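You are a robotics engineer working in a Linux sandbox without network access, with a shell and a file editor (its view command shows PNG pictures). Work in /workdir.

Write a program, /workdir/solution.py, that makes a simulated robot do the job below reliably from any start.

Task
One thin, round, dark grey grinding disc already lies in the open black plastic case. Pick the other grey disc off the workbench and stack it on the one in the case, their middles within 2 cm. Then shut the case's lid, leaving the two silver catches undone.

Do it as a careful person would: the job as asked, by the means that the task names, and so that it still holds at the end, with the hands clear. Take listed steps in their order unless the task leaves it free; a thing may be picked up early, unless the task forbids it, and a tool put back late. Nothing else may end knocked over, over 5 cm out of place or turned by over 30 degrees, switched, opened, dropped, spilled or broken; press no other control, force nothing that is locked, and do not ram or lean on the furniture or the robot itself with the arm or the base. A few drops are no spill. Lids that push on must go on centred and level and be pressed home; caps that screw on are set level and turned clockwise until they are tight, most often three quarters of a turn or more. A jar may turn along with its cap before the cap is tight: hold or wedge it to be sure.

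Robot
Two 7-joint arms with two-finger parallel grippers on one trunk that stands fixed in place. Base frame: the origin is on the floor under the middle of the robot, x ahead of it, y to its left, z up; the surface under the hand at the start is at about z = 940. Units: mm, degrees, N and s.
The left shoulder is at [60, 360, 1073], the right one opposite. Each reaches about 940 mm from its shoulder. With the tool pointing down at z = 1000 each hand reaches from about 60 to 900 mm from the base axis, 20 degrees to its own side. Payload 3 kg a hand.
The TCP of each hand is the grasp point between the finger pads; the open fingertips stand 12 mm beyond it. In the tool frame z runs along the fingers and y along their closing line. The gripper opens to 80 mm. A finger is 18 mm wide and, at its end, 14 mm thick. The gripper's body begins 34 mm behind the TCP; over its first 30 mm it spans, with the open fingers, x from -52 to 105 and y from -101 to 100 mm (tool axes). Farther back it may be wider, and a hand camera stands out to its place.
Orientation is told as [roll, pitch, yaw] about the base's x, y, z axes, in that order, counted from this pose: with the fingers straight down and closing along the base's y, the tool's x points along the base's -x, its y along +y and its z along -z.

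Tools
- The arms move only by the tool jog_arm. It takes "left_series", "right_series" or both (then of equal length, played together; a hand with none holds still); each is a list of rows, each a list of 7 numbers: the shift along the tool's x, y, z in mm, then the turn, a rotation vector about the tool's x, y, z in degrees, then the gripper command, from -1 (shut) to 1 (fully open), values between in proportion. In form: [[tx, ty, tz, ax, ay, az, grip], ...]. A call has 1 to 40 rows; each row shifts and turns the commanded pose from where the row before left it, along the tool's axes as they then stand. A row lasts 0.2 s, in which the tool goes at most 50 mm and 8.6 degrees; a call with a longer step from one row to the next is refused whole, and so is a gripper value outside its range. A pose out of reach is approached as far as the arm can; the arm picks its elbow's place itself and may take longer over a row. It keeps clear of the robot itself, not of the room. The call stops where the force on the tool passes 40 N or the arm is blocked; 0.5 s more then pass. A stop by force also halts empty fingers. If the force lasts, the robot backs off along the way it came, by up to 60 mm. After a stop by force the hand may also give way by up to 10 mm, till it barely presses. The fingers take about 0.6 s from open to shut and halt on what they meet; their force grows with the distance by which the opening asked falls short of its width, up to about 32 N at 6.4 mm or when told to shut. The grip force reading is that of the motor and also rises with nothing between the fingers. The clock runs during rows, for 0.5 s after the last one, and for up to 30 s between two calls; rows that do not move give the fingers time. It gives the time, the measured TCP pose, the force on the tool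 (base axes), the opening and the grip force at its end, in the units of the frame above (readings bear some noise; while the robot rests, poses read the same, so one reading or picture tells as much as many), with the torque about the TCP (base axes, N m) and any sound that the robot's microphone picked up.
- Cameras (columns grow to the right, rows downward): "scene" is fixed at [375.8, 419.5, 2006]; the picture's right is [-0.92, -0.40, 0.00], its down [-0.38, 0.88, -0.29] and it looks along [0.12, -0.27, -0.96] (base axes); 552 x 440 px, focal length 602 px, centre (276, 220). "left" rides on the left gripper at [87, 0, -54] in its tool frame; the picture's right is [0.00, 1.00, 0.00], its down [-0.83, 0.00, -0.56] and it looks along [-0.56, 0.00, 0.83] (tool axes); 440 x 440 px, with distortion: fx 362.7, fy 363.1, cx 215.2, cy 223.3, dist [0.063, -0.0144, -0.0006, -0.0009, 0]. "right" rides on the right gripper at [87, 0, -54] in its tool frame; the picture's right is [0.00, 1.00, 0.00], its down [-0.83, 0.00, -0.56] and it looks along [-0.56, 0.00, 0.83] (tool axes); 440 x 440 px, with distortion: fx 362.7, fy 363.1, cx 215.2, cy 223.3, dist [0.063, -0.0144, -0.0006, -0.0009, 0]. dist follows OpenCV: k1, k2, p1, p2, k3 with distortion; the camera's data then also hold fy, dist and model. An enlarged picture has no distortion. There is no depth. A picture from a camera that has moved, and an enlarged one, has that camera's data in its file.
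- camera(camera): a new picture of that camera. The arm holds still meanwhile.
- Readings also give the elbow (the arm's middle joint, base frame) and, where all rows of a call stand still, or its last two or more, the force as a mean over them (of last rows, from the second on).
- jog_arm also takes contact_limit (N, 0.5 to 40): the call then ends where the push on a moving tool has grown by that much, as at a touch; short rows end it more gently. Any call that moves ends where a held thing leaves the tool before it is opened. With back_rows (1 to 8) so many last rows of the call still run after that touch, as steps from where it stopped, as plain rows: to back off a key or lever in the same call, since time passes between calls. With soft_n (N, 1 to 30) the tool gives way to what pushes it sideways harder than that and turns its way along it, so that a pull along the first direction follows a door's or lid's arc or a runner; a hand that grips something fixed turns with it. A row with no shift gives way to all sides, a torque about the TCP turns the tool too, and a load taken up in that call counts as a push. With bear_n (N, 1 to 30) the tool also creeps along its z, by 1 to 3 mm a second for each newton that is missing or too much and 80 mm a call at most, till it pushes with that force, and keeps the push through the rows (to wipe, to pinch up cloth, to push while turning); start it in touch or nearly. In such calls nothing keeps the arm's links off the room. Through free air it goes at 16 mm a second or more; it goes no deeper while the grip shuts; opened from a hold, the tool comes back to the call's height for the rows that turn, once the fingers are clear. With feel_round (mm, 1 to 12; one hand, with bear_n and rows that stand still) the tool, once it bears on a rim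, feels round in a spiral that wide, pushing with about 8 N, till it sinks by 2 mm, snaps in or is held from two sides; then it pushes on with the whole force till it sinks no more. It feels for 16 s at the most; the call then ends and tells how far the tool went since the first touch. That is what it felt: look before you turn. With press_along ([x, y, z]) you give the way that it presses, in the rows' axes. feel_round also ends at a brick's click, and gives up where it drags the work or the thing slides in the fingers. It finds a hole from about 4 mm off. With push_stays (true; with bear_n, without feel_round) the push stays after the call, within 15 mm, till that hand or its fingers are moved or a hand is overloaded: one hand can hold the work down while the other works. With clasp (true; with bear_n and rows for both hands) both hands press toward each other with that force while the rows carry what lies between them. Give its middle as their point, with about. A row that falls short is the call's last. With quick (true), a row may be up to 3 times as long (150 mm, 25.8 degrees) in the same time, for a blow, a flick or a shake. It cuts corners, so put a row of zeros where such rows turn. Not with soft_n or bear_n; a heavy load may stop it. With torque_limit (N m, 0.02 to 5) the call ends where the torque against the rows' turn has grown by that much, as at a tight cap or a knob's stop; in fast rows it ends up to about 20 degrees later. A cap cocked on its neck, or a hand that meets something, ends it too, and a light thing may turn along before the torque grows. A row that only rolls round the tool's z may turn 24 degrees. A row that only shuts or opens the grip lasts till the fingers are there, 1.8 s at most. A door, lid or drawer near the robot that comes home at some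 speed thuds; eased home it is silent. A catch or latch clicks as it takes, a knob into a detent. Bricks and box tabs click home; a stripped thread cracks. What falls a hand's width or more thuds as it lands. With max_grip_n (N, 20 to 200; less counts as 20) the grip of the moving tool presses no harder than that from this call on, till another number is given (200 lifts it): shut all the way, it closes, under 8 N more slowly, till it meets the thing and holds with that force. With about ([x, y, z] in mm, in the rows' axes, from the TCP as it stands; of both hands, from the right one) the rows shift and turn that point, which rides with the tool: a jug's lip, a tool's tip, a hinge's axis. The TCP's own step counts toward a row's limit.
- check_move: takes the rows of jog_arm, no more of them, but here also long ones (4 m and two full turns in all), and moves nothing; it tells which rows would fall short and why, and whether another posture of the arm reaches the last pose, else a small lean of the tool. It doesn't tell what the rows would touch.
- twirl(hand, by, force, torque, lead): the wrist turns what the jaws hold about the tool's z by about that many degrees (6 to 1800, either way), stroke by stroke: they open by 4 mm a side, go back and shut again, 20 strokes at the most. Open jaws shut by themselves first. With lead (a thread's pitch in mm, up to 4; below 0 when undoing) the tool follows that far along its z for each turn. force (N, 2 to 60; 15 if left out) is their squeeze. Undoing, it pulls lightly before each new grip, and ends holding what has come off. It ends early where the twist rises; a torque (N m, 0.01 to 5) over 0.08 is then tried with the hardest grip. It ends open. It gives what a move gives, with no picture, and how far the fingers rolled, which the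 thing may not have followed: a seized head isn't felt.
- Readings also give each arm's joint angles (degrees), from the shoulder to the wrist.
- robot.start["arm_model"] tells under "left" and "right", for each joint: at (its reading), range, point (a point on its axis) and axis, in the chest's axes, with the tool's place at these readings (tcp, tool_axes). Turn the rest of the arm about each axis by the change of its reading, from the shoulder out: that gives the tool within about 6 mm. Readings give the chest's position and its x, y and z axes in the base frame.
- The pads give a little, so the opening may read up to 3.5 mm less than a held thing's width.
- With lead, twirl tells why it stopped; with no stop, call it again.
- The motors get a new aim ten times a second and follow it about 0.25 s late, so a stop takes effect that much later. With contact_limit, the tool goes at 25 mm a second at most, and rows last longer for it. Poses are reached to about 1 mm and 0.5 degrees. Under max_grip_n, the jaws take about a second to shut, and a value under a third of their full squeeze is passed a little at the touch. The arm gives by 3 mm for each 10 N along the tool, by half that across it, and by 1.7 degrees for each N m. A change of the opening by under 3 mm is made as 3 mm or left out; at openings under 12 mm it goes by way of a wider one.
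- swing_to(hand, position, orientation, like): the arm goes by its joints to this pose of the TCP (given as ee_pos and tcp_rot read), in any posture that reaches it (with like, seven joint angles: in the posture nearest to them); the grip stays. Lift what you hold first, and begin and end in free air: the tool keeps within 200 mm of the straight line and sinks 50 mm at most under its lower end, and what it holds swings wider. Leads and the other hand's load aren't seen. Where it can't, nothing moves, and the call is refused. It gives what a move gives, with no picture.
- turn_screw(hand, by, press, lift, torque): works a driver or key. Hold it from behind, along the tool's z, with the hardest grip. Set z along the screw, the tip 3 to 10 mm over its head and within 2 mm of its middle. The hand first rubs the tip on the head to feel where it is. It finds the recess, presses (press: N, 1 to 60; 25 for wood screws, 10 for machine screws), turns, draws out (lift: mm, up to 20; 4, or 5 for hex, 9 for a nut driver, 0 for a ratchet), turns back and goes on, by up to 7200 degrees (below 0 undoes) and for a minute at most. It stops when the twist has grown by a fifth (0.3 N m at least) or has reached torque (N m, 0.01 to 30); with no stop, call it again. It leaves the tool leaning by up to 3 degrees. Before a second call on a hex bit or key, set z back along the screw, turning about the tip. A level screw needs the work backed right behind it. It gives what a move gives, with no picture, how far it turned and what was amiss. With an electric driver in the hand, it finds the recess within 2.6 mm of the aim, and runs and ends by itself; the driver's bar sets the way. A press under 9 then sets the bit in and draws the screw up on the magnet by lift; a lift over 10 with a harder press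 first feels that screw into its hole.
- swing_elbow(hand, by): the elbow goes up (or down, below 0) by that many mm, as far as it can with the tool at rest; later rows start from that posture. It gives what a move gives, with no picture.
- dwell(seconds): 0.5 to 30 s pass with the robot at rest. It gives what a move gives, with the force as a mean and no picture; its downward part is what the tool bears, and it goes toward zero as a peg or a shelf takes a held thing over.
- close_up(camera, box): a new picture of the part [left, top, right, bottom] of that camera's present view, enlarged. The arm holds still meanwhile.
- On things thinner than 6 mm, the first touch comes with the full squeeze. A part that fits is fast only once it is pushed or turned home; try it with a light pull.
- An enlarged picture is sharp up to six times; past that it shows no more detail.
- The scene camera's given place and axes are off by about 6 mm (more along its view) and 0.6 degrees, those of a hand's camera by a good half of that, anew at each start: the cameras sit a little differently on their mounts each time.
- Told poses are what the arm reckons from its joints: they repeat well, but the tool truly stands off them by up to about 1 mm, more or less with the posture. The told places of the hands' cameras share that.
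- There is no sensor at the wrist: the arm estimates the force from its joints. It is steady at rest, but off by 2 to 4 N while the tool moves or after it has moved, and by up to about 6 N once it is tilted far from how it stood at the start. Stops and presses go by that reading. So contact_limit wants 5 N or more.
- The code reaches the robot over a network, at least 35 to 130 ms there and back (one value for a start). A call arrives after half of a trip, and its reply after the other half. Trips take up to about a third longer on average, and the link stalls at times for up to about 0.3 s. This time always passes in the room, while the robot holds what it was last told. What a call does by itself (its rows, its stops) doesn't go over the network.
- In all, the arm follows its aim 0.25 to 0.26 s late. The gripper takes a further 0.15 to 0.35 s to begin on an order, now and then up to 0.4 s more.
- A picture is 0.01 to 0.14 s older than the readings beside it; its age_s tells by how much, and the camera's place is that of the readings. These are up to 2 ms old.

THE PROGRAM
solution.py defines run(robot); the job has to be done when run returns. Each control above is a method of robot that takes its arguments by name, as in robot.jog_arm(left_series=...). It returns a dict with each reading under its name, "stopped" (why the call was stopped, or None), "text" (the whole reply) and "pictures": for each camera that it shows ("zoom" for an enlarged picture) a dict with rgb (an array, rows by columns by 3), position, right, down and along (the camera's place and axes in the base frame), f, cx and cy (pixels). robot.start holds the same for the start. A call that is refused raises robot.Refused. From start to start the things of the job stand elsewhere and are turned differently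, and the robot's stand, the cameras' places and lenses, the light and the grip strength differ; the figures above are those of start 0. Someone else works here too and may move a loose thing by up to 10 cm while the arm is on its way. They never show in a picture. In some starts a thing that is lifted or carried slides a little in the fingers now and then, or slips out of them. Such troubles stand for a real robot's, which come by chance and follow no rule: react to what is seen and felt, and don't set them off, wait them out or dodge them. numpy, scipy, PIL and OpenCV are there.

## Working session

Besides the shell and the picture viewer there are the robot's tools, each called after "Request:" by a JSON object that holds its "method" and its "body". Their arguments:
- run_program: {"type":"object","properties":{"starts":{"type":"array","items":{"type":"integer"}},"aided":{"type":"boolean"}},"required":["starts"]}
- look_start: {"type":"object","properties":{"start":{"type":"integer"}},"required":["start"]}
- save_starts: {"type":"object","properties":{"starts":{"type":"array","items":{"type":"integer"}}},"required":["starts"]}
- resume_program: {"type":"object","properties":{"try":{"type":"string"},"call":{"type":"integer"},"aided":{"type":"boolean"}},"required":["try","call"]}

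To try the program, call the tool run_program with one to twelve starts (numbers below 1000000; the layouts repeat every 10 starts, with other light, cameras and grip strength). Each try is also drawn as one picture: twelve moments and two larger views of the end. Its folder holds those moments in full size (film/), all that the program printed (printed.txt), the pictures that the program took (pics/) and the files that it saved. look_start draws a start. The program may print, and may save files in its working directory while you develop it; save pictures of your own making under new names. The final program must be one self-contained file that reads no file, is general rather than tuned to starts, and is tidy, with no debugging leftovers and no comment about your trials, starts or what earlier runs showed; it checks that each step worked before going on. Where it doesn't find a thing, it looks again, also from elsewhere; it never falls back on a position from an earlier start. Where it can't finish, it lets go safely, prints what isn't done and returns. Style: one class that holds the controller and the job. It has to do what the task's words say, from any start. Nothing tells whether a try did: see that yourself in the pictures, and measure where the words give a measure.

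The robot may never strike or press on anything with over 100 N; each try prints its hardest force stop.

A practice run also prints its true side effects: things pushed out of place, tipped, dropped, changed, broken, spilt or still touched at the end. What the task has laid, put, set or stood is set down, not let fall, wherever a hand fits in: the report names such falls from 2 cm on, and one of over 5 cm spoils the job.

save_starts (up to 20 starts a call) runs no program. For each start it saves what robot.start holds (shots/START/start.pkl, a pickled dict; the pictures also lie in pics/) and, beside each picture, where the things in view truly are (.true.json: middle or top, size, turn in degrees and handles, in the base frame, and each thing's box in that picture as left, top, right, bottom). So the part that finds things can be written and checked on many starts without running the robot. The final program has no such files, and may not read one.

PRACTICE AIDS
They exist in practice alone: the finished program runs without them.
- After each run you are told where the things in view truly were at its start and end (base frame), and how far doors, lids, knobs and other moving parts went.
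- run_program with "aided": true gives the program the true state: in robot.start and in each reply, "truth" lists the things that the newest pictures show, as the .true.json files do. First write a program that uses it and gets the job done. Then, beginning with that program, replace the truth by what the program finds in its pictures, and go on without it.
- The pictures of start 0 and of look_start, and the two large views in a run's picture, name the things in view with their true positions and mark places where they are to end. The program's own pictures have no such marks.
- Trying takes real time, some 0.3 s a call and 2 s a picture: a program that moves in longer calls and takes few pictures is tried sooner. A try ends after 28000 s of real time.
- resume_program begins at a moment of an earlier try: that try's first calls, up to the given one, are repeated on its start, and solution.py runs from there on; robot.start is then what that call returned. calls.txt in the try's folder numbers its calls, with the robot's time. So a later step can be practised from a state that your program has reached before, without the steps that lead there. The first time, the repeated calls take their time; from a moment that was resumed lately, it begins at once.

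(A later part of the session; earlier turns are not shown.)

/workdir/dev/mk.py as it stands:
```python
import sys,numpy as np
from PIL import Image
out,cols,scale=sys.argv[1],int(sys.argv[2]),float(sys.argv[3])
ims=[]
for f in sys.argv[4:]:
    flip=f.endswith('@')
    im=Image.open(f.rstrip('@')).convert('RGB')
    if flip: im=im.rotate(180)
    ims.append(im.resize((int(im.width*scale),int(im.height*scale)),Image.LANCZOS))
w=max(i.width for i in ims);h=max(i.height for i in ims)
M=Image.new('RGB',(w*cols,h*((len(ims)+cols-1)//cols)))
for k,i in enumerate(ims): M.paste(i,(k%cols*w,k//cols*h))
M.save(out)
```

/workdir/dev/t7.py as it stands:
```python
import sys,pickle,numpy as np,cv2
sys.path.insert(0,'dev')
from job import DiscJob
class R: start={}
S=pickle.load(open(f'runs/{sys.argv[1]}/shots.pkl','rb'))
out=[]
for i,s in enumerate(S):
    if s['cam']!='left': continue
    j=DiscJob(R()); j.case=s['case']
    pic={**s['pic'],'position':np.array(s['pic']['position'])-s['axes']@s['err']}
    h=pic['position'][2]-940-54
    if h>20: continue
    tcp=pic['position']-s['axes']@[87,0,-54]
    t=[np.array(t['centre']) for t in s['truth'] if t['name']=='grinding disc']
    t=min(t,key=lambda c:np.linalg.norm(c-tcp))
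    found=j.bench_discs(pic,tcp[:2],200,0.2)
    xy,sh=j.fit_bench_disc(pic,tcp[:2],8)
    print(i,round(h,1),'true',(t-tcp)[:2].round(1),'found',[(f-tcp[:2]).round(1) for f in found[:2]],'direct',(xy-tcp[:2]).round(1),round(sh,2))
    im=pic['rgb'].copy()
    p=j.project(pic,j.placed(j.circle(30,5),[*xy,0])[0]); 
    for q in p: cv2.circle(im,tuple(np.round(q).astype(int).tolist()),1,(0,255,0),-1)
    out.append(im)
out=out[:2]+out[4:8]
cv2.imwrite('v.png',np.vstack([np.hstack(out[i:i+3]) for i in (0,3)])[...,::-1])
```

Request:
{"method": "run_program", "body": {"starts": [140,141,142,143,144,145,146,147,148,149], "aided": true}}

```text
start 140: the program ran to its end; ended at 142 s after 93 calls; force stops 0; side effects: none; picture: runs/019_start140/film.png
truly, at the start (base frame, mm): grinding disc middle [660.0, 464.0, 942.0], turned 163.0 degrees; grinding disc middle [495.0, 95.0, 946.0], turned 180.0 degrees; bit case lid middle [599.0, 117.0, 1054.0], turned to 110.0 degrees (shut 0.0, open 110.0); brown paper middle [412.0, -80.0, 941.0], its own corners [[446.0, 23.0, 940.0], [361.0, 16.0, 940.0], [378.0, -183.0, 940.0], [463.0, -176.0, 940.0]], 100% lying open; left catch of the bit case middle [444.0, 248.0, 970.0], turned to 70.0 degrees (shut 0.0, open 70.0); right catch of the bit case middle [408.0, 48.0, 970.0], turned to 70.0 degrees (shut 0.0, open 70.0); rag middle [571.0, -297.0, 954.0], its own corners [[580.0, -276.0, 941.0], [489.0, -247.0, 941.0], [577.0, -404.0, 941.0], [700.0, -310.0, 941.0]], 27% lying open; bit case middle [500.0, 135.0, 967.0], turned -100.0 degrees; grinding point middle [504.0, 165.0, 951.0], turned -10.0 degrees; grinding point middle [509.0, 194.0, 951.0], turned -10.0 degrees
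truly, at the end (base frame, mm): grinding disc middle [495.0, 97.0, 951.0], turned 160.0 degrees; bit case lid middle [499.0, 135.0, 1009.0], turned to -0.0 degrees (shut 0.0, open 110.0); bit case middle [500.0, 135.0, 967.0], turned -100.0 degrees; left catch of the bit case middle [444.0, 248.0, 970.0], turned to 70.0 degrees (shut 0.0, open 70.0); right catch of the bit case middle [408.0, 48.0, 970.0], turned to 70.0 degrees (shut 0.0, open 70.0); rag middle [571.0, -297.0, 954.0], its own corners [[580.0, -276.0, 941.0], [489.0, -247.0, 941.0], [577.0, -404.0, 941.0], [700.0, -310.0, 941.0]], 27% lying open; brown paper middle [412.0, -80.0, 941.0], its own corners [[446.0, 23.0, 940.0], [361.0, 16.0, 940.0], [378.0, -183.0, 940.0], [463.0, -176.0, 940.0]], 100% lying open; squeeze bottle middle [675.0, -570.0, 1060.0], turned -180.0 degrees
truly, parts that move: bit case lid turns from 0 (shut) to 110 (open) degrees: 110 at the start, -0 to 110 on the way, -0 at the end; left catch of the bit case turns from 0 (shut) to 70 (open) degrees: 70 at the start, 70 to 70 on the way, 70 at the end; right catch of the bit case turns from 0 (shut) to 70 (open) degrees: 70 at the start, 70 to 70 on the way, 70 at the end; radio volume knob turns from 0 (shut) to 270 (open) degrees: 0 at the start, 0 to 0 on the way, 0 at the end; radio tuning knob turns from 0 (shut) to 270 (open) degrees: 0 at the start, 0 to 0 on the way, 0 at the end
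calib True [2.9 3.5 2.9] case [501.6 136.9 -10.1] lower [497.   96.4]
bench [ 94. 337.] -> [100. 351.] 
bench [100. 351.] -> [100. 352.] HELD [0.  0.8] yaw -10
  t 41.4 at [ -0. 194.] 75.7  the held thing left the tool; the comma
DROP 13 d(1,-42,6 t0) d(18,236,2 t0) p(-3,28,11 t0 y0) p(-3,57,11 t0 y0)
bench [ 20. 238.] -> [ 20. 238.] HELD [-0.4  0.8] yaw -10
  t 57.3 at [ 15. 192.] 75.5  the held thing left the tool; the comma
bench [ 20. 236.] -> [ 21. 237.] HELD [0.5 0.9] yaw -10
  t 78.2 at [  2. -41.] 72.9  the held thing left the tool; the comma
insp [ 1.6  3.3 17.5  4.2 -4.5] low [  2.1 -40.7] d(0,2,15 t7) d(1,-42,6 t0) p(-3,57,11 t0 y0) p(1,31,11 t0 y1)
incase True 25.6 58.1
insp [  2.3 -39.2  14.    0.    0. ] low [  2.3 -39.2] d(1,-40,11 t0) d(1,-42,6 t0) p(-3,57,11 t0 y0) p(1,25,11 t0 y15)
Done: the disc is stacked and the lid is shut.

start 141: the program ran to its end; ended at 148 s after 94 calls; force stops 0; side effects: none; picture: runs/019_start141/film.png
truly, at the start (base frame, mm): grinding disc middle [598.0, 312.0, 942.0], turned 115.0 degrees; grinding disc middle [445.0, 95.0, 946.0], turned 180.0 degrees; bit case lid middle [549.0, 117.0, 1054.0], turned to 110.0 degrees (shut 0.0, open 110.0); right catch of the bit case middle [358.0, 48.0, 970.0], turned to 70.0 degrees (shut 0.0, open 70.0); brown paper middle [362.0, -80.0, 941.0], its own corners [[396.0, 23.0, 940.0], [311.0, 16.0, 940.0], [328.0, -183.0, 940.0], [413.0, -176.0, 940.0]], 100% lying open; bit case middle [450.0, 135.0, 967.0], turned -100.0 degrees; left catch of the bit case middle [394.0, 248.0, 970.0], turned to 70.0 degrees (shut 0.0, open 70.0); grinding point middle [454.0, 165.0, 951.0], turned -10.0 degrees
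truly, at the end (base frame, mm): grinding disc middle [446.0, 94.0, 951.0], turned -169.0 degrees; bit case lid middle [449.0, 135.0, 1009.0], turned to -0.0 degrees (shut 0.0, open 110.0); bit case middle [450.0, 135.0, 967.0], turned -100.0 degrees; right catch of the bit case middle [358.0, 48.0, 970.0], turned to 70.0 degrees (shut 0.0, open 70.0); left catch of the bit case middle [394.0, 248.0, 970.0], turned to 70.0 degrees (shut 0.0, open 70.0); brown paper middle [362.0, -80.0, 941.0], its own corners [[396.0, 23.0, 940.0], [311.0, 16.0, 940.0], [328.0, -183.0, 940.0], [413.0, -176.0, 940.0]], 100% lying open; rag middle [521.0, -297.0, 954.0], its own corners [[530.0, -276.0, 941.0], [439.0, -247.0, 941.0], [527.0, -404.0, 941.0], [650.0, -310.0, 941.0]], 27% lying open; squeeze bottle middle [625.0, -570.0, 1060.0], turned -180.0 degrees
truly, parts that move: bit case lid turns from 0 (shut) to 110 (open) degrees: 110 at the start, -0 to 110 on the way, -0 at the end; right catch of the bit case turns from 0 (shut) to 70 (open) degrees: 70 at the start, 70 to 70 on the way, 70 at the end; left catch of the bit case turns from 0 (shut) to 70 (open) degrees: 70 at the start, 70 to 70 on the way, 70 at the end; radio volume knob turns from 0 (shut) to 270 (open) degrees: 0 at the start, 0 to 0 on the way, 0 at the end; radio tuning knob turns from 0 (shut) to 270 (open) degrees: 0 at the start, 0 to 0 on the way, 0 at the end
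calib True [ 2.3  2.2 -3. ] case [450.7 134.2 -11. ] lower [445.8  94.3]
bench [117. 191.] -> [112. 202.] 
bench [112. 202.] -> [113. 203.] HELD [-0.7  1.1] yaw -86
DROP 118 d(1,137,2 t0) d(2,-40,6 t0) p(-3,31,11 t0 y0) p(-3,60,11 t0 y0)
insp None low [  2.8 -40.1] d(1,137,2 t0) d(2,-40,6 t0) p(-3,31,11 t0 y0) p(-3,60,11 t0 y0)
search d(1,137,2 t0) d(2,-40,6 t0) p(-3,31,11 t0 y0) p(-3,60,11 t0 y0)
drag [ 25. 132.] d(1,137,2 t0) d(2,-40,6 t0) p(-3,31,11 t0 y0) p(-3,60,11 t0 y0) => d(2,-40,6 t0) d(3,266,2 t0) p(-3,31,11 t0 y0) p(-3,60,11 t0 y0)
bench [  1. 135.] -> [  3. 266.] 
bench [  3. 266.] -> [  2. 266.] HELD [-0.6 -0.5] yaw -11
insp [  4.1 -40.2  14.    0.    0. ] low [  4.1 -40.2] d(2,-40,6 t0) d(3,-40,11 t0) p(-3,31,11 t0 y0) p(-3,60,11 t0 y0)
Done: the disc is stacked and the lid is shut.

start 142: the program ran to its end; ended at 145 s after 91 calls; force stops 0; side effects: grinding disc tipped; picture: runs/019_start142/film.png
truly, at the start (base frame, mm): grinding disc middle [750.0, 594.0, 942.0], turned -104.0 degrees; grinding disc middle [545.0, 145.0, 946.0], turned 180.0 degrees; bit case lid middle [650.0, 167.0, 1054.0], turned to 110.0 degrees (shut 0.0, open 110.0); right catch of the bit case middle [458.0, 98.0, 970.0], turned to 70.0 degrees (shut 0.0, open 70.0); left catch of the bit case middle [494.0, 298.0, 970.0], turned to 70.0 degrees (shut 0.0, open 70.0); brown paper middle [462.0, -30.0, 941.0], its own corners [[496.0, 73.0, 940.0], [411.0, 66.0, 940.0], [428.0, -134.0, 940.0], [513.0, -126.0, 940.0]], 100% lying open
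truly, at the end (base frame, mm): grinding disc middle [546.0, 145.0, 951.0], turned 72.0 degrees; bit case lid middle [549.0, 185.0, 1009.0], turned to -0.0 degrees (shut 0.0, open 110.0); bit case middle [550.0, 185.0, 967.0], turned -100.0 degrees; left catch of the bit case middle [494.0, 298.0, 970.0], turned to 70.0 degrees (shut 0.0, open 70.0); right catch of the bit case middle [458.0, 98.0, 970.0], turned to 70.0 degrees (shut 0.0, open 70.0); brown paper middle [462.0, -30.0, 941.0], its own corners [[496.0, 73.0, 940.0], [411.0, 66.0, 940.0], [428.0, -134.0, 940.0], [513.0, -126.0, 940.0]], 100% lying open; rag middle [621.0, -247.0, 954.0], its own corners [[630.0, -226.0, 941.0], [538.0, -197.0, 941.0], [627.0, -355.0, 941.0], [750.0, -260.0, 941.0]], 27% lying open
truly, parts that move: bit case lid turns from 0 (shut) to 110 (open) degrees: 110 at the start, -0 to 110 on the way, -0 at the end; right catch of the bit case turns from 0 (shut) to 70 (open) degrees: 70 at the start, 70 to 70 on the way, 70 at the end; left catch of the bit case turns from 0 (shut) to 70 (open) degrees: 70 at the start, 70 to 70 on the way, 70 at the end; radio volume knob turns from 0 (shut) to 270 (open) degrees: 0 at the start, 0 to 0 on the way, 0 at the end; radio tuning knob turns from 0 (shut) to 270 (open) degrees: 0 at the start, 0 to 0 on the way, 0 at the end
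calib True [ 4.8  2.3 -9.2] case [550.9 185.8  -9.9] lower [545.5 147.6]
bench [133. 448.] -> [127. 438.] 
bench [127. 438.] -> [126. 438.] HELD [-1.3  0. ] yaw -9
DROP 71 d(1,-41,6 t0) d(2,151,2 t180) p(-2,29,11 t0 y0) p(-2,59,11 t0 y0)
insp None low [  1.3 -38.6] d(1,-41,6 t0) d(2,151,2 t180) p(-2,29,11 t0 y0) p(-2,59,11 t0 y0)
search d(1,-41,6 t0) d(2,151,2 t180) p(-2,29,11 t0 y0) p(-2,59,11 t0 y0)
bench [ 10. 161.] -> [  3. 153.] 
drag [ 20. 115.] d(1,-41,6 t0) d(2,151,2 t180) p(-2,29,11 t0 y0) p(-2,59,11 t0 y0) => d(1,-41,6 t0) d(3,265,2 t180) p(-2,29,11 t0 y0) p(-2,59,11 t0 y0)
bench [  2. 153.] -> [  2. 267.] 
bench [  2. 267.] -> [  2. 268.] HELD [-1.6  1.4] yaw -10
insp [  3.6 -38.6  14.    0.    0. ] low [  3.6 -38.6] d(2,-41,6 t0) d(3,-41,11 t180) p(-2,29,11 t0 y0) p(-2,59,11 t0 y0)
Done: the disc is stacked and the lid is shut.

start 143: the program ran to its end; ended at 152 s after 106 calls; force stops 0; side effects: none; picture: runs/019_start143/film.png
truly, at the start (base frame, mm): grinding disc middle [588.0, 352.0, 942.0], turned -19.0 degrees; grinding disc middle [495.0, 45.0, 946.0], turned 180.0 degrees; bit case lid middle [599.0, 67.0, 1054.0], turned to 110.0 degrees (shut 0.0, open 110.0); right catch of the bit case middle [408.0, -2.0, 970.0], turned to 70.0 degrees (shut 0.0, open 70.0); brown paper middle [412.0, -130.0, 941.0], its own corners [[446.0, -27.0, 940.0], [361.0, -34.0, 940.0], [378.0, -233.0, 940.0], [463.0, -226.0, 940.0]], 100% lying open; left catch of the bit case middle [444.0, 198.0, 970.0], turned to 70.0 degrees (shut 0.0, open 70.0); bit case middle [500.0, 85.0, 967.0], turned -100.0 degrees; grinding point middle [509.0, 144.0, 951.0], turned -10.0 degrees; grinding point middle [504.0, 115.0, 951.0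], turned -10.0 degrees; rag middle [571.0, -347.0, 954.0], its own corners [[580.0, -326.0, 941.0], [488.0, -297.0, 941.0], [577.0, -455.0, 941.0], [700.0, -360.0, 941.0]], 27% lying open
truly, at the end (base frame, mm): grinding disc middle [496.0, 43.0, 951.0], turned -12.0 degrees; bit case lid middle [499.0, 85.0, 1009.0], turned to -0.0 degrees (shut 0.0, open 110.0); bit case middle [500.0, 85.0, 967.0], turned -100.0 degrees; right catch of the bit case middle [408.0, -2.0, 970.0], turned to 70.0 degrees (shut 0.0, open 70.0); left catch of the bit case middle [444.0, 198.0, 970.0], turned to 70.0 degrees (shut 0.0, open 70.0); grinding point middle [509.0, 144.0, 951.0], turned -10.0 degrees; brown paper middle [412.0, -130.0, 941.0], its own corners [[446.0, -27.0, 940.0], [361.0, -34.0, 940.0], [378.0, -233.0, 940.0], [463.0, -226.0, 940.0]], 100% lying open; rag middle [571.0, -347.0, 954.0], its own corners [[580.0, -326.0, 941.0], [488.0, -297.0, 941.0], [577.0, -455.0, 941.0], [700.0, -360.0, 941.0]], 27% lying open
truly, parts that move: bit case lid turns from 0 (shut) to 110 (open) degrees: 110 at the start, -0 to 110 on the way, -0 at the end; right catch of the bit case turns from 0 (shut) to 70 (open) degrees: 70 at the start, 70 to 70 on the way, 70 at the end; left catch of the bit case turns from 0 (shut) to 70 (open) degrees: 70 at the start, 70 to 70 on the way, 70 at the end; radio volume knob turns from 0 (shut) to 270 (open) degrees: 0 at the start, 0 to 0 on the way, 0 at the end; radio tuning knob turns from 0 (shut) to 270 (open) degrees: 0 at the start, 0 to 0 on the way, 0 at the end
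calib True [ 4.4 -1.   3. ] case [499.3  82.7  -9.7] lower [495.5  44. ]
bench [ 57. 279.] -> [ 44. 279.] 
bench [ 44. 279.] -> None 
search d(-31,248,2 t0) d(2,-38,6 t0) p(-1,33,11 t0 y0) p(-1,62,11 t0 y0)
bench [-16. 246.] -> [-30. 247.] 
bench [-30. 247.] -> [-30. 249.] HELD [0.2 1. ] yaw -9
DROP 79 d(2,-38,6 t0) d(2,146,2 t0) p(-1,33,11 t0 y0) p(-1,62,11 t0 y0)
insp None low [  2.8 -38.8] d(2,-38,6 t0) d(2,146,2 t0) p(-1,33,11 t0 y0) p(-1,62,11 t0 y0)
search d(2,-38,6 t0) d(2,146,2 t0) p(-1,33,11 t0 y0) p(-1,62,11 t0 y0)
bench [ 17. 145.] -> [  3. 145.] 
drag [ 21. 123.] d(2,-38,6 t0) d(2,146,2 t0) p(-1,33,11 t0 y0) p(-1,62,11 t0 y0) => d(2,-38,6 t0) d(2,269,2 t0) p(-1,33,11 t0 y0) p(-1,62,11 t0 y0)
bench [  3. 145.] -> [  3. 269.] 
bench [  3. 269.] -> [  3. 270.] HELD [-0.4  0.8] yaw -9
insp [  3.8 -39.7  14.    0.    0. ] low [  3.8 -39.7] d(2,-37,6 t0) d(3,-39,11 t0) p(-1,33,11 t0 y0) p(-1,63,11 t0 y0)
Done: the disc is stacked and the lid is shut.

start 144: the program crashed; ended at 229 s after 190 calls; force stops 0; side effects: grinding disc was dropped, not set down; picture: runs/019_start144/film.png
truly, at the start (base frame, mm): grinding disc middle [521.0, 316.0, 942.0], turned 79.0 degrees; grinding disc middle [445.0, 95.0, 946.0], turned 180.0 degrees; bit case lid middle [549.0, 117.0, 1054.0], turned to 110.0 degrees (shut 0.0, open 110.0); left catch of the bit case middle [394.0, 248.0, 970.0], turned to 70.0 degrees (shut 0.0, open 70.0); right catch of the bit case middle [358.0, 48.0, 970.0], turned to 70.0 degrees (shut 0.0, open 70.0); brown paper middle [362.0, -80.0, 941.0], its own corners [[396.0, 23.0, 940.0], [311.0, 16.0, 940.0], [328.0, -183.0, 940.0], [413.0, -176.0, 940.0]], 100% lying open; bit case middle [450.0,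 135.0, 967.0], turned -100.0 degrees; grinding point middle [454.0, 165.0, 951.0], turned -10.0 degrees; grinding point middle [459.0, 194.0, 951.0], turned -10.0 degrees; rag middle [521.0, -297.0, 954.0], its own corners [[530.0, -276.0, 941.0], [439.0, -247.0, 941.0], [527.0, -404.0, 941.0], [650.0, -310.0, 941.0]], 27% lying open
truly, at the end (base frame, mm): grinding disc middle [482.0, 286.0, 942.0], turned 158.0 degrees; grinding disc middle [445.0, 95.0, 946.0], turned 180.0 degrees; bit case lid middle [549.0, 117.0, 1054.0], turned to 110.0 degrees (shut 0.0, open 110.0); bit case middle [450.0, 135.0, 967.0], turned -100.0 degrees; grinding point middle [454.0, 165.0, 951.0], turned -10.0 degrees; grinding point middle [459.0, 194.0, 951.0], turned -10.0 degrees; left catch of the bit case middle [394.0, 248.0, 970.0], turned to 70.0 degrees (shut 0.0, open 70.0); rag middle [521.0, -297.0, 954.0], its own corners [[530.0, -276.0, 941.0], [439.0, -247.0, 941.0], [527.0, -404.0, 941.0], [650.0, -310.0, 941.0]], 27% lying open; brown paper middle [362.0, -80.0, 941.0], its own corners [[396.0, 23.0, 940.0], [311.0, 16.0, 940.0], [328.0, -183.0, 940.0], [413.0, -176.0, 940.0]], 100% lying open; squeeze bottle middle [625.0, -570.0, 1060.0], turned -180.0 degrees
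truly, parts that move: bit case lid turns from 0 (shut) to 110 (open) degrees: 110 at the start, 110 to 110 on the way, 110 at the end; left catch of the bit case turns from 0 (shut) to 70 (open) degrees: 70 at the start, 70 to 70 on the way, 70 at the end; right catch of the bit case turns from 0 (shut) to 70 (open) degrees: 70 at the start, 70 to 70 on the way, 70 at the end
calib True [  0.9  -1.5 -10.3] case [451.3 136.1  -9.4] lower [447.   97.5]
bench [ 27. 187.] -> [ 40. 191.] 
  open at 13.0 58.1 [0. 0.]
bench [ 40. 191.] -> [ 42. 192.] 
  open at 13.0 58.1 [0. 0.]
bench [ 42. 192.] -> [ 44. 193.] 
  open at 13.0 58.1 [0. 0.]
bench [ 44. 193.] -> [ 44. 193.] 
  open at 12.8 58.1 [0. 0.]
bench [ 44. 193.] -> [ 45. 193.] 
  open at 12.7 58.1 [0. 0.]
bench [ 45. 193.] -> [ 47. 194.] 
  open at 13.0 58.1 [0. 0.]
bench [ 47. 194.] -> [ 48. 194.] 
  open at 12.9 58.1 [0. 0.]
bench [ 48. 194.] -> [ 49. 194.] 
  open at 13.0 58.1 [0. 0.]
bench [ 49. 194.] -> [ 52. 195.] 
  open at 13.3 58.1 [0. 0.]
bench [ 52. 195.] -> [ 54. 195.] 
  open at 12.7 58.1 [0. 0.]
bench [ 54. 195.] -> [ 55. 195.] 
  open at 12.7 58.1 [0. 0.]
bench [ 55. 195.] -> [ 57. 196.] 
  open at 13.2 58.1 [0. 0.]
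bench [ 57. 196.] -> [ 58. 196.] 
  open at 12.8 58.1 [0. 0.]
bench [ 58. 196.] -> [ 60. 196.] 
  open at 13.0 58.1 [0. 0.]
bench [ 60. 196.] -> [ 62. 197.] 
bench [ 62. 197.] -> [ 64. 199.] HELD [0.1 1.1] yaw -84
DROP 67 d(0,-42,6 t0) d(6,153,2 t0) p(-2,29,11 t0 y0) p(-2,58,11 t0 y0)
insp None low [  2.  -38.8] d(0,-42,6 t0) d(6,153,2 t0) p(-2,29,11 t0 y0) p(-2,58,11 t0 y0)
search d(0,-42,6 t0) d(6,153,2 t0) p(-2,29,11 t0 y0) p(-2,58,11 t0 y0)
too many calls

start 145: the program ran to its end; ended at 120 s after 77 calls; force stops 0; side effects: none; picture: runs/019_start145/film.png
truly, at the start (base frame, mm): grinding disc middle [713.0, 404.0, 942.0], turned 140.0 degrees; grinding disc middle [445.0, 145.0, 946.0], turned 180.0 degrees; bit case lid middle [550.0, 167.0, 1054.0], turned to 110.0 degrees (shut 0.0, open 110.0); left catch of the bit case middle [394.0, 298.0, 970.0], turned to 70.0 degrees (shut 0.0, open 70.0); right catch of the bit case middle [358.0, 98.0, 970.0], turned to 70.0 degrees (shut 0.0, open 70.0); brown paper middle [362.0, -30.0, 941.0], its own corners [[396.0, 73.0, 940.0], [311.0, 66.0, 940.0], [328.0, -133.0, 940.0], [413.0, -126.0, 940.0]], 100% lying open; grinding point middle [459.0, 244.0, 951.0], turned -10.0 degrees; grinding point middle [454.0, 215.0, 951.0], turned -10.0 degrees; bit case middle [450.0, 185.0, 967.0], turned -100.0 degrees
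truly, at the end (base frame, mm): grinding disc middle [447.0, 146.0, 951.0], turned -140.0 degrees; bit case lid middle [449.0, 185.0, 1009.0], turned to -0.0 degrees (shut 0.0, open 110.0); bit case middle [450.0, 185.0, 967.0], turned -100.0 degrees; left catch of the bit case middle [394.0, 298.0, 970.0], turned to 70.0 degrees (shut 0.0, open 70.0); right catch of the bit case middle [358.0, 98.0, 970.0], turned to 70.0 degrees (shut 0.0, open 70.0); brown paper middle [362.0, -30.0, 941.0], its own corners [[396.0, 73.0, 940.0], [311.0, 66.0, 940.0], [328.0, -133.0, 940.0], [413.0, -126.0, 940.0]], 100% lying open; rag middle [521.0, -247.0, 954.0], its own corners [[530.0, -226.0, 941.0], [438.0, -197.0, 941.0], [527.0, -355.0, 941.0], [650.0, -260.0, 941.0]], 27% lying open; squeeze bottle middle [625.0, -520.0, 1060.0], turned 180.0 degrees
truly, parts that move: bit case lid turns from 0 (shut) to 110 (open) degrees: 110 at the start, -0 to 110 on the way, -0 at the end; left catch of the bit case turns from 0 (shut) to 70 (open) degrees: 70 at the start, 70 to 70 on the way, 70 at the end; right catch of the bit case turns from 0 (shut) to 70 (open) degrees: 70 at the start, 70 to 70 on the way, 70 at the end; radio volume knob turns from 0 (shut) to 270 (open) degrees: 0 at the start, 0 to 0 on the way, 0 at the end; radio tuning knob turns from 0 (shut) to 270 (open) degrees: 0 at the start, 0 to 0 on the way, 0 at the end
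calib True [3.6 1.8 0.2] case [451.1 185.7 -10.5] lower [446.4 146.5]
bench [226. 264.] -> [220. 263.] 
bench [220. 263.] -> [220. 263.] HELD [-0.2  1.2] yaw -10
DROP 142 d(-1,192,2 t0) d(1,-41,6 t0) p(-2,29,11 t0 y0) p(-3,59,11 t0 y0)
insp None low [  2.5 -39.4] d(-1,192,2 t0) d(1,-41,6 t0) p(-2,29,11 t0 y0) p(-3,59,11 t0 y0)
search d(-1,192,2 t0) d(1,-41,6 t0) p(-2,29,11 t0 y0) p(-3,59,11 t0 y0)
bench [  1. 193.] -> [  1. 192.] HELD [0.3 0.8] yaw -90
insp [  4.7 -38.3  14.    0.    0. ] low [  4.7 -38.3] d(1,-41,6 t0) d(3,-40,11 t0) p(-2,29,11 t0 y0) p(-3,59,11 t0 y0)
Done: the disc is stacked and the lid is shut.

start 146: the program ran to its end; ended at 147 s after 97 calls; force stops 0; side effects: none; picture: runs/019_start146/film.png
truly, at the start (base frame, mm): grinding disc middle [528.0, 480.0, 942.0], turned -103.0 degrees; grinding disc middle [495.0, 95.0, 946.0], turned 180.0 degrees; bit case lid middle [599.0, 117.0, 1054.0], turned to 110.0 degrees (shut 0.0, open 110.0); right catch of the bit case middle [408.0, 48.0, 970.0], turned to 70.0 degrees (shut 0.0, open 70.0); left catch of the bit case middle [444.0, 248.0, 970.0], turned to 70.0 degrees (shut 0.0, open 70.0); brown paper middle [412.0, -80.0, 941.0], its own corners [[446.0, 23.0, 940.0], [361.0, 16.0, 940.0], [378.0, -183.0, 940.0], [463.0, -176.0, 940.0]], 100% lying open; bit case middle [500.0, 135.0, 967.0], turned -100.0 degrees; grinding point middle [504.0, 165.0, 951.0], turned -10.0 degrees; grinding point middle [509.0, 194.0, 951.0], turned -10.0 degrees; rag middle [571.0, -297.0, 954.0], its own corners [[580.0, -276.0, 941.0], [489.0, -247.0, 941.0], [577.0, -404.0, 941.0], [700.0, -310.0, 941.0]], 27% lying open
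truly, at the end (base frame, mm): grinding disc middle [495.0, 95.0, 951.0], turned -105.0 degrees; bit case lid middle [499.0, 135.0, 1009.0], turned to -0.0 degrees (shut 0.0, open 110.0); bit case middle [500.0, 135.0, 967.0], turned -100.0 degrees; right catch of the bit case middle [408.0, 48.0, 970.0], turned to 70.0 degrees (shut 0.0, open 70.0); left catch of the bit case middle [444.0, 248.0, 970.0], turned to 70.0 degrees (shut 0.0, open 70.0); brown paper middle [412.0, -80.0, 941.0], its own corners [[446.0, 23.0, 940.0], [361.0, 16.0, 940.0], [378.0, -183.0, 940.0], [463.0, -176.0, 940.0]], 100% lying open; rag middle [571.0, -297.0, 954.0], its own corners [[580.0, -276.0, 941.0], [489.0, -247.0, 941.0], [577.0, -404.0, 941.0], [700.0, -310.0, 941.0]], 27% lying open; squeeze bottle middle [675.0, -570.0, 1060.0], turned -180.0 degrees
truly, parts that move: bit case lid turns from 0 (shut) to 110 (open) degrees: 110 at the start, -0 to 110 on the way, -0 at the end; right catch of the bit case turns from 0 (shut) to 70 (open) degrees: 70 at the start, 70 to 70 on the way, 70 at the end; left catch of the bit case turns from 0 (shut) to 70 (open) degrees: 70 at the start, 70 to 70 on the way, 70 at the end; radio volume knob turns from 0 (shut) to 270 (open) degrees: 0 at the start, 0 to 0 on the way, 0 at the end; radio tuning knob turns from 0 (shut) to 270 (open) degrees: 0 at the start, 0 to 0 on the way, 0 at the end
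calib True [-0.1 -0.5 -4.2] case [500.1 132.6  -9.8] lower [495.7  93.4]
bench [-15. 351.] -> [-30. 346.] 
bench [-30. 346.] -> [-79. 326.] 
bench [-79. 326.] -> [-81. 323.] HELD [-0.8 -1.8] yaw -9
DROP 120 d(1,-38,6 t0) d(2,149,2 t0) p(-2,33,11 t0 y0) p(-2,62,11 t0 y0)
insp None low [  2.3 -39.4] d(1,-38,6 t0) d(2,149,2 t0) p(-2,33,11 t0 y0) p(-2,62,11 t0 y0)
search d(1,-38,6 t0) d(2,149,2 t0) p(-2,33,11 t0 y0) p(-2,62,11 t0 y0)
bench [ 20. 152.] -> [  3. 148.] 
drag [ 21. 121.] d(1,-38,6 t0) d(2,149,2 t0) p(-2,33,11 t0 y0) p(-2,62,11 t0 y0) => d(1,-38,6 t0) d(3,266,2 t0) p(-2,33,11 t0 y0) p(-2,62,11 t0 y0)
bench [  3. 148.] -> [  4. 265.] 
bench [  4. 265.] -> [  4. 262.] HELD [ 0.2 -1.4] yaw -9
insp [  3.  -39.4  14.    0.    0. ] low [  3.  -39.4] d(2,-38,11 t0) d(2,-38,6 t0) p(-1,33,11 t0 y0) p(-1,62,11 t0 y0)
Done: the disc is stacked and the lid is shut.

start 147: the program ran to its end; ended at 145 s after 93 calls; force stops 1, the hardest at 40 N; side effects: none; picture: runs/019_start147/film.png
truly, at the start (base frame, mm): grinding disc middle [803.0, 317.0, 942.0], turned 131.0 degrees; grinding disc middle [545.0, 95.0, 946.0], turned 180.0 degrees; bit case lid middle [649.0, 117.0, 1054.0], turned to 110.0 degrees (shut 0.0, open 110.0); brown paper middle [462.0, -80.0, 941.0], its own corners [[496.0, 23.0, 940.0], [411.0, 16.0, 940.0], [428.0, -184.0, 940.0], [513.0, -176.0, 940.0]], 100% lying open; right catch of the bit case middle [458.0, 48.0, 970.0], turned to 70.0 degrees (shut 0.0, open 70.0); left catch of the bit case middle [494.0, 248.0, 970.0], turned to 70.0 degrees (shut 0.0, open 70.0); bit case middle [550.0, 135.0, 967.0], turned -100.0 degrees; rag middle [621.0, -297.0, 954.0], its own corners [[630.0, -276.0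, 941.0], [538.0, -247.0, 941.0], [627.0, -405.0, 941.0], [750.0, -310.0, 941.0]], 27% lying open; grinding point middle [559.0, 194.0, 951.0], turned -10.0 degrees; grinding point middle [554.0, 165.0, 951.0], turned -10.0 degrees
truly, at the end (base frame, mm): grinding disc middle [546.0, 93.0, 951.0], turned -147.0 degrees; bit case lid middle [549.0, 135.0, 1009.0], turned to -0.0 degrees (shut 0.0, open 110.0); bit case middle [550.0, 134.0, 967.0], turned -100.0 degrees; left catch of the bit case middle [494.0, 248.0, 970.0], turned to 70.0 degrees (shut 0.0, open 70.0); right catch of the bit case middle [458.0, 47.0, 970.0], turned to 70.0 degrees (shut 0.0, open 70.0); brown paper middle [462.0, -80.0, 941.0], its own corners [[496.0, 23.0, 940.0], [411.0, 16.0, 940.0], [428.0, -184.0, 940.0], [513.0, -176.0, 940.0]], 100% lying open; rag middle [621.0, -297.0, 954.0], its own corners [[630.0, -276.0, 941.0], [538.0, -247.0, 941.0], [627.0, -405.0, 941.0], [750.0, -310.0, 941.0]], 27% lying open; squeeze bottle middle [725.0, -570.0, 1060.0], turned 180.0 degrees
truly, parts that move: bit case lid turns from 0 (shut) to 110 (open) degrees: 110 at the start, -0 to 110 on the way, -0 at the end; right catch of the bit case turns from 0 (shut) to 70 (open) degrees: 70 at the start, 70 to 70 on the way, 70 at the end; left catch of the bit case turns from 0 (shut) to 70 (open) degrees: 70 at the start, 70 to 70 on the way, 70 at the end; radio volume knob turns from 0 (shut) to 270 (open) degrees: 0 at the start, 0 to 0 on the way, 0 at the end; radio tuning knob turns from 0 (shut) to 270 (open) degrees: 0 at the start, 0 to 0 on the way, 0 at the end
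calib True [ 3.  -2.  -2.4] case [550.3 136.  -10.2] lower [545.9  95.7]
bench [221. 216.] -> [219. 224.] 
bench [219. 224.] -> [218. 228.] HELD [-0.5  2.3] yaw -10
DROP 90 d(1,140,2 t0) d(2,-41,6 t0) p(-1,29,11 t0 y0) p(-2,59,11 t0 y0)
insp None low [  2.8 -40.4] d(1,140,2 t0) d(2,-41,6 t0) p(-1,29,11 t0 y0) p(-2,59,11 t0 y0)
search d(1,140,2 t0) d(2,-41,6 t0) p(-1,29,11 t0 y0) p(-2,59,11 t0 y0)
bench [  4. 130.] -> [  2. 141.] 
  t 75.8 at [  2. 200.] 19.1  the force on the tool passed its limit 
drag [ 23. 126.] d(1,140,2 t0) d(2,-41,6 t0) p(-1,29,11 t0 y0) => d(2,-41,6 t0) d(2,184,2 t0) p(-1,29,11 t0 y0)
bench [  1. 141.] -> [  3. 186.] 
bench [  3. 186.] -> [  5. 185.] HELD [0.9 2.3] yaw -95
insp [  4.4 -41.4  14.    0.    0. ] low [  4.4 -41.4] d(2,-42,6 t0) d(4,-43,11 t0) p(-1,29,11 t0 y0) p(-2,59,11 t0 y0)
Done: the disc is stacked and the lid is shut.

start 148: the program ran to its end; ended at 109 s after 71 calls; force stops 0; side effects: none; picture: runs/019_start148/film.png
truly, at the start (base frame, mm): grinding disc middle [705.0, 423.0, 942.0], turned -4.0 degrees; grinding disc middle [445.0, 95.0, 946.0], turned 180.0 degrees; bit case lid middle [549.0, 117.0, 1054.0], turned to 110.0 degrees (shut 0.0, open 110.0); left catch of the bit case middle [394.0, 248.0, 970.0], turned to 70.0 degrees (shut 0.0, open 70.0); right catch of the bit case middle [358.0, 48.0, 970.0], turned to 70.0 degrees (shut 0.0, open 70.0); brown paper middle [362.0, -80.0, 941.0], its own corners [[396.0, 23.0, 940.0], [311.0, 16.0, 940.0], [328.0, -183.0, 940.0], [413.0, -176.0, 940.0]], 100% lying open; bit case middle [450.0, 135.0, 967.0], turned -100.0 degrees; grinding point middle [459.0, 194.0, 951.0], turned -10.0 degrees; grinding point middle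 [454.0, 165.0, 951.0], turned -10.0 degrees; rag middle [521.0, -297.0, 954.0], its own corners [[530.0, -276.0, 941.0], [439.0, -247.0, 941.0], [527.0, -404.0, 941.0], [650.0, -310.0, 941.0]], 27% lying open
truly, at the end (base frame, mm): grinding disc middle [445.0, 94.0, 951.0], turned -2.0 degrees; bit case lid middle [449.0, 136.0, 1009.0], turned to -0.0 degrees (shut 0.0, open 110.0); bit case middle [450.0, 135.0, 967.0], turned -100.0 degrees; right catch of the bit case middle [358.0, 48.0, 970.0], turned to 70.0 degrees (shut 0.0, open 70.0); left catch of the bit case middle [394.0, 249.0, 970.0], turned to 70.0 degrees (shut 0.0, open 70.0); brown paper middle [362.0, -80.0, 941.0], its own corners [[396.0, 23.0, 940.0], [311.0, 16.0, 940.0], [328.0, -183.0, 940.0], [413.0, -176.0, 940.0]], 100% lying open; rag middle [521.0, -297.0, 954.0], its own corners [[530.0, -276.0, 941.0], [439.0, -247.0, 941.0], [527.0, -404.0, 941.0], [650.0, -310.0, 941.0]], 27% lying open; squeeze bottle middle [625.0, -570.0, 1060.0], turned -180.0 degrees
truly, parts that move: bit case lid turns from 0 (shut) to 110 (open) degrees: 110 at the start, -0 to 110 on the way, -0 at the end; left catch of the bit case turns from 0 (shut) to 70 (open) degrees: 70 at the start, 70 to 70 on the way, 70 at the end; right catch of the bit case turns from 0 (shut) to 70 (open) degrees: 70 at the start, 70 to 70 on the way, 70 at the end; radio volume knob turns from 0 (shut) to 270 (open) degrees: 0 at the start, 0 to 0 on the way, 0 at the end; radio tuning knob turns from 0 (shut) to 270 (open) degrees: 0 at the start, 0 to 0 on the way, 0 at the end
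calib True [ 3.5 -1.6 -9.1] case [448.2 133.2  -9.8] lower [443.8  94. ]
bench [194. 322.] -> [202. 328.] 
bench [202. 328.] -> [150. 289.] 
bench [150. 289.] -> [149. 289.] HELD [-0.9 -0.5] yaw -9
DROP 25 d(3,-38,6 t0) d(3,47,16 t11) p(1,32,11 t0 y2) p(2,61,11 t0 y0)
insp [  1.8  45.6  16.4  -0.3 -12.8] low [  2.2 -39.2] d(3,-38,6 t0) d(3,47,16 t11) p(1,32,11 t0 y2) p(2,61,11 t0 y0)
incase True 24.4 58.4
insp [  2.2 -40.4  14.    0.    0. ] low [  2.2 -40.4] d(3,-38,6 t0) d(4,-39,11 t0) p(2,31,11 t0 y1) p(2,61,11 t0 y1)
Done: the disc is stacked and the lid is shut.

start 149: the program ran to its end; ended at 110 s after 76 calls; force stops 0; side effects: grinding disc tipped; picture: runs/019_start149/film.png
truly, at the start (base frame, mm): grinding disc middle [489.0, 652.0, 942.0], turned -89.0 degrees; grinding disc middle [445.0, 145.0, 946.0], turned 180.0 degrees; bit case lid middle [549.0, 167.0, 1054.0], turned to 110.0 degrees (shut 0.0, open 110.0); left catch of the bit case middle [394.0, 298.0, 970.0], turned to 70.0 degrees (shut 0.0, open 70.0); right catch of the bit case middle [358.0, 98.0, 970.0], turned to 70.0 degrees (shut 0.0, open 70.0); grinding point middle [459.0, 244.0, 951.0], turned -10.0 degrees; brown paper middle [362.0, -30.0, 941.0], its own corners [[396.0, 73.0, 940.0], [311.0, 66.0, 940.0], [328.0, -133.0, 940.0], [413.0, -126.0, 940.0]], 100% lying open; grinding point middle [454.0, 215.0, 951.0], turned -10.0 degrees; bit case middle [450.0, 185.0, 967.0], turned -100.0 degrees
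truly, at the end (base frame, mm): grinding disc middle [445.0, 147.0, 951.0], turned 66.0 degrees; bit case lid middle [449.0, 185.0, 1009.0], turned to -0.0 degrees (shut 0.0, open 110.0); bit case middle [450.0, 185.0, 967.0], turned -100.0 degrees; left catch of the bit case middle [394.0, 298.0, 970.0], turned to 70.0 degrees (shut 0.0, open 70.0); right catch of the bit case middle [358.0, 98.0, 970.0], turned to 70.0 degrees (shut 0.0, open 70.0); brown paper middle [362.0, -30.0, 941.0], its own corners [[396.0, 73.0, 940.0], [311.0, 66.0, 940.0], [328.0, -133.0, 940.0], [413.0, -126.0, 940.0]], 100% lying open; rag middle [521.0, -247.0, 954.0], its own corners [[530.0, -226.0, 941.0], [439.0, -197.0, 941.0], [527.0, -354.0, 941.0], [650.0, -260.0, 941.0]], 27% lying open
truly, parts that move: bit case lid turns from 0 (shut) to 110 (open) degrees: 110 at the start, -0 to 110 on the way, -0 at the end; left catch of the bit case turns from 0 (shut) to 70 (open) degrees: 70 at the start, 70 to 70 on the way, 70 at the end; right catch of the bit case turns from 0 (shut) to 70 (open) degrees: 70 at the start, 70 to 70 on the way, 70 at the end; radio volume knob turns from 0 (shut) to 270 (open) degrees: 0 at the start, 0 to 0 on the way, 0 at the end; radio tuning knob turns from 0 (shut) to 270 (open) degrees: 0 at the start, 0 to 0 on the way, 0 at the end
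calib True [ 1.4 -1.6  0.4] case [451.1 186.2 -10.3] lower [445.3 147.4]
search d(-46,465,2 t0) d(1,-42,6 t0) p(-2,29,11 t0 y0) p(-3,58,11 t0 y0)
bench [-44. 467.] -> [-49. 468.] HELD [-1.9  1.6] yaw -10
DROP 16 d(-1,34,16 t169) d(1,-42,6 t0) p(-1,56,11 t0 y-7) p(-2,27,11 t0 y-1)
insp [ -1.   35.3  17.3   0.7 -13.1] low [  1.8 -39.2] d(-1,34,16 t169) d(1,-42,6 t0) p(-1,56,11 t0 y-7) p(-2,27,11 t0 y-1)
incase True 24.9 58.5
insp [  1.4 -37.6  14.    0.    0. ] low [  1.4 -37.6] d(1,-40,11 t180) d(1,-42,6 t0) p(-1,28,11 t0 y-2) p(-1,57,11 t0 y-7)
Done: the disc is stacked and the lid is shut.
```

```bash
cd /workdir && sed -i 's/    h=pic\[.position.\]\[2\]-940-54/    h=s["pic"]["position"][2]-940-54/' dev/t7.py && python dev/t7.py 019_start144 | head -8; cp v.png v1.png; ls runs/019_start144/pics | grep png | tail -14 | tr '\n' ' '; python dev/mk.py v.png 4 0.8 $(ls runs/019_start144/pics/*.png | tail -12)
```

```text
9 11.4 true [-2.5 -4.4] found [array([-1.2, -0.5])] direct [-1.2 -0.5] 0.5
13 10.9 true [-2.5 -3.3] found [array([-1.1,  0. ])] direct [-1.1  0. ] 0.54
17 11.4 true [-1.8 -4. ] found [array([-1.1, -0.6])] direct [-1.1 -0.7] 0.53
21 10.9 true [-2.2 -3.5] found [array([-1.2,  0.1])] direct [-1.2  0.1] 0.53
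25 11.4 true [-2.9 -4.2] found [array([-1.3, -0.4])] direct [-1.3 -0.4] 0.53
29 11.2 true [-2. -4.] found [array([-1.2, -0.5])] direct [-1.2 -0.5] 0.5
33 11.2 true [-2.  -4.8] found [array([-1.2, -1.6])] direct [-1.2 -1.5] 0.5
37 11.3 true [-2.9 -4.9] found [array([-1.2, -1.1])] direct [-1.2 -1.1] 0.52
178_left.png 182_left.png 186_left.png 188_left.png 190_left.png 195_left.png 198_left.png 200_left.png 202_left.png 207_left.png 212_left.png 213_left.png 215_left.png 218_left.png 
```

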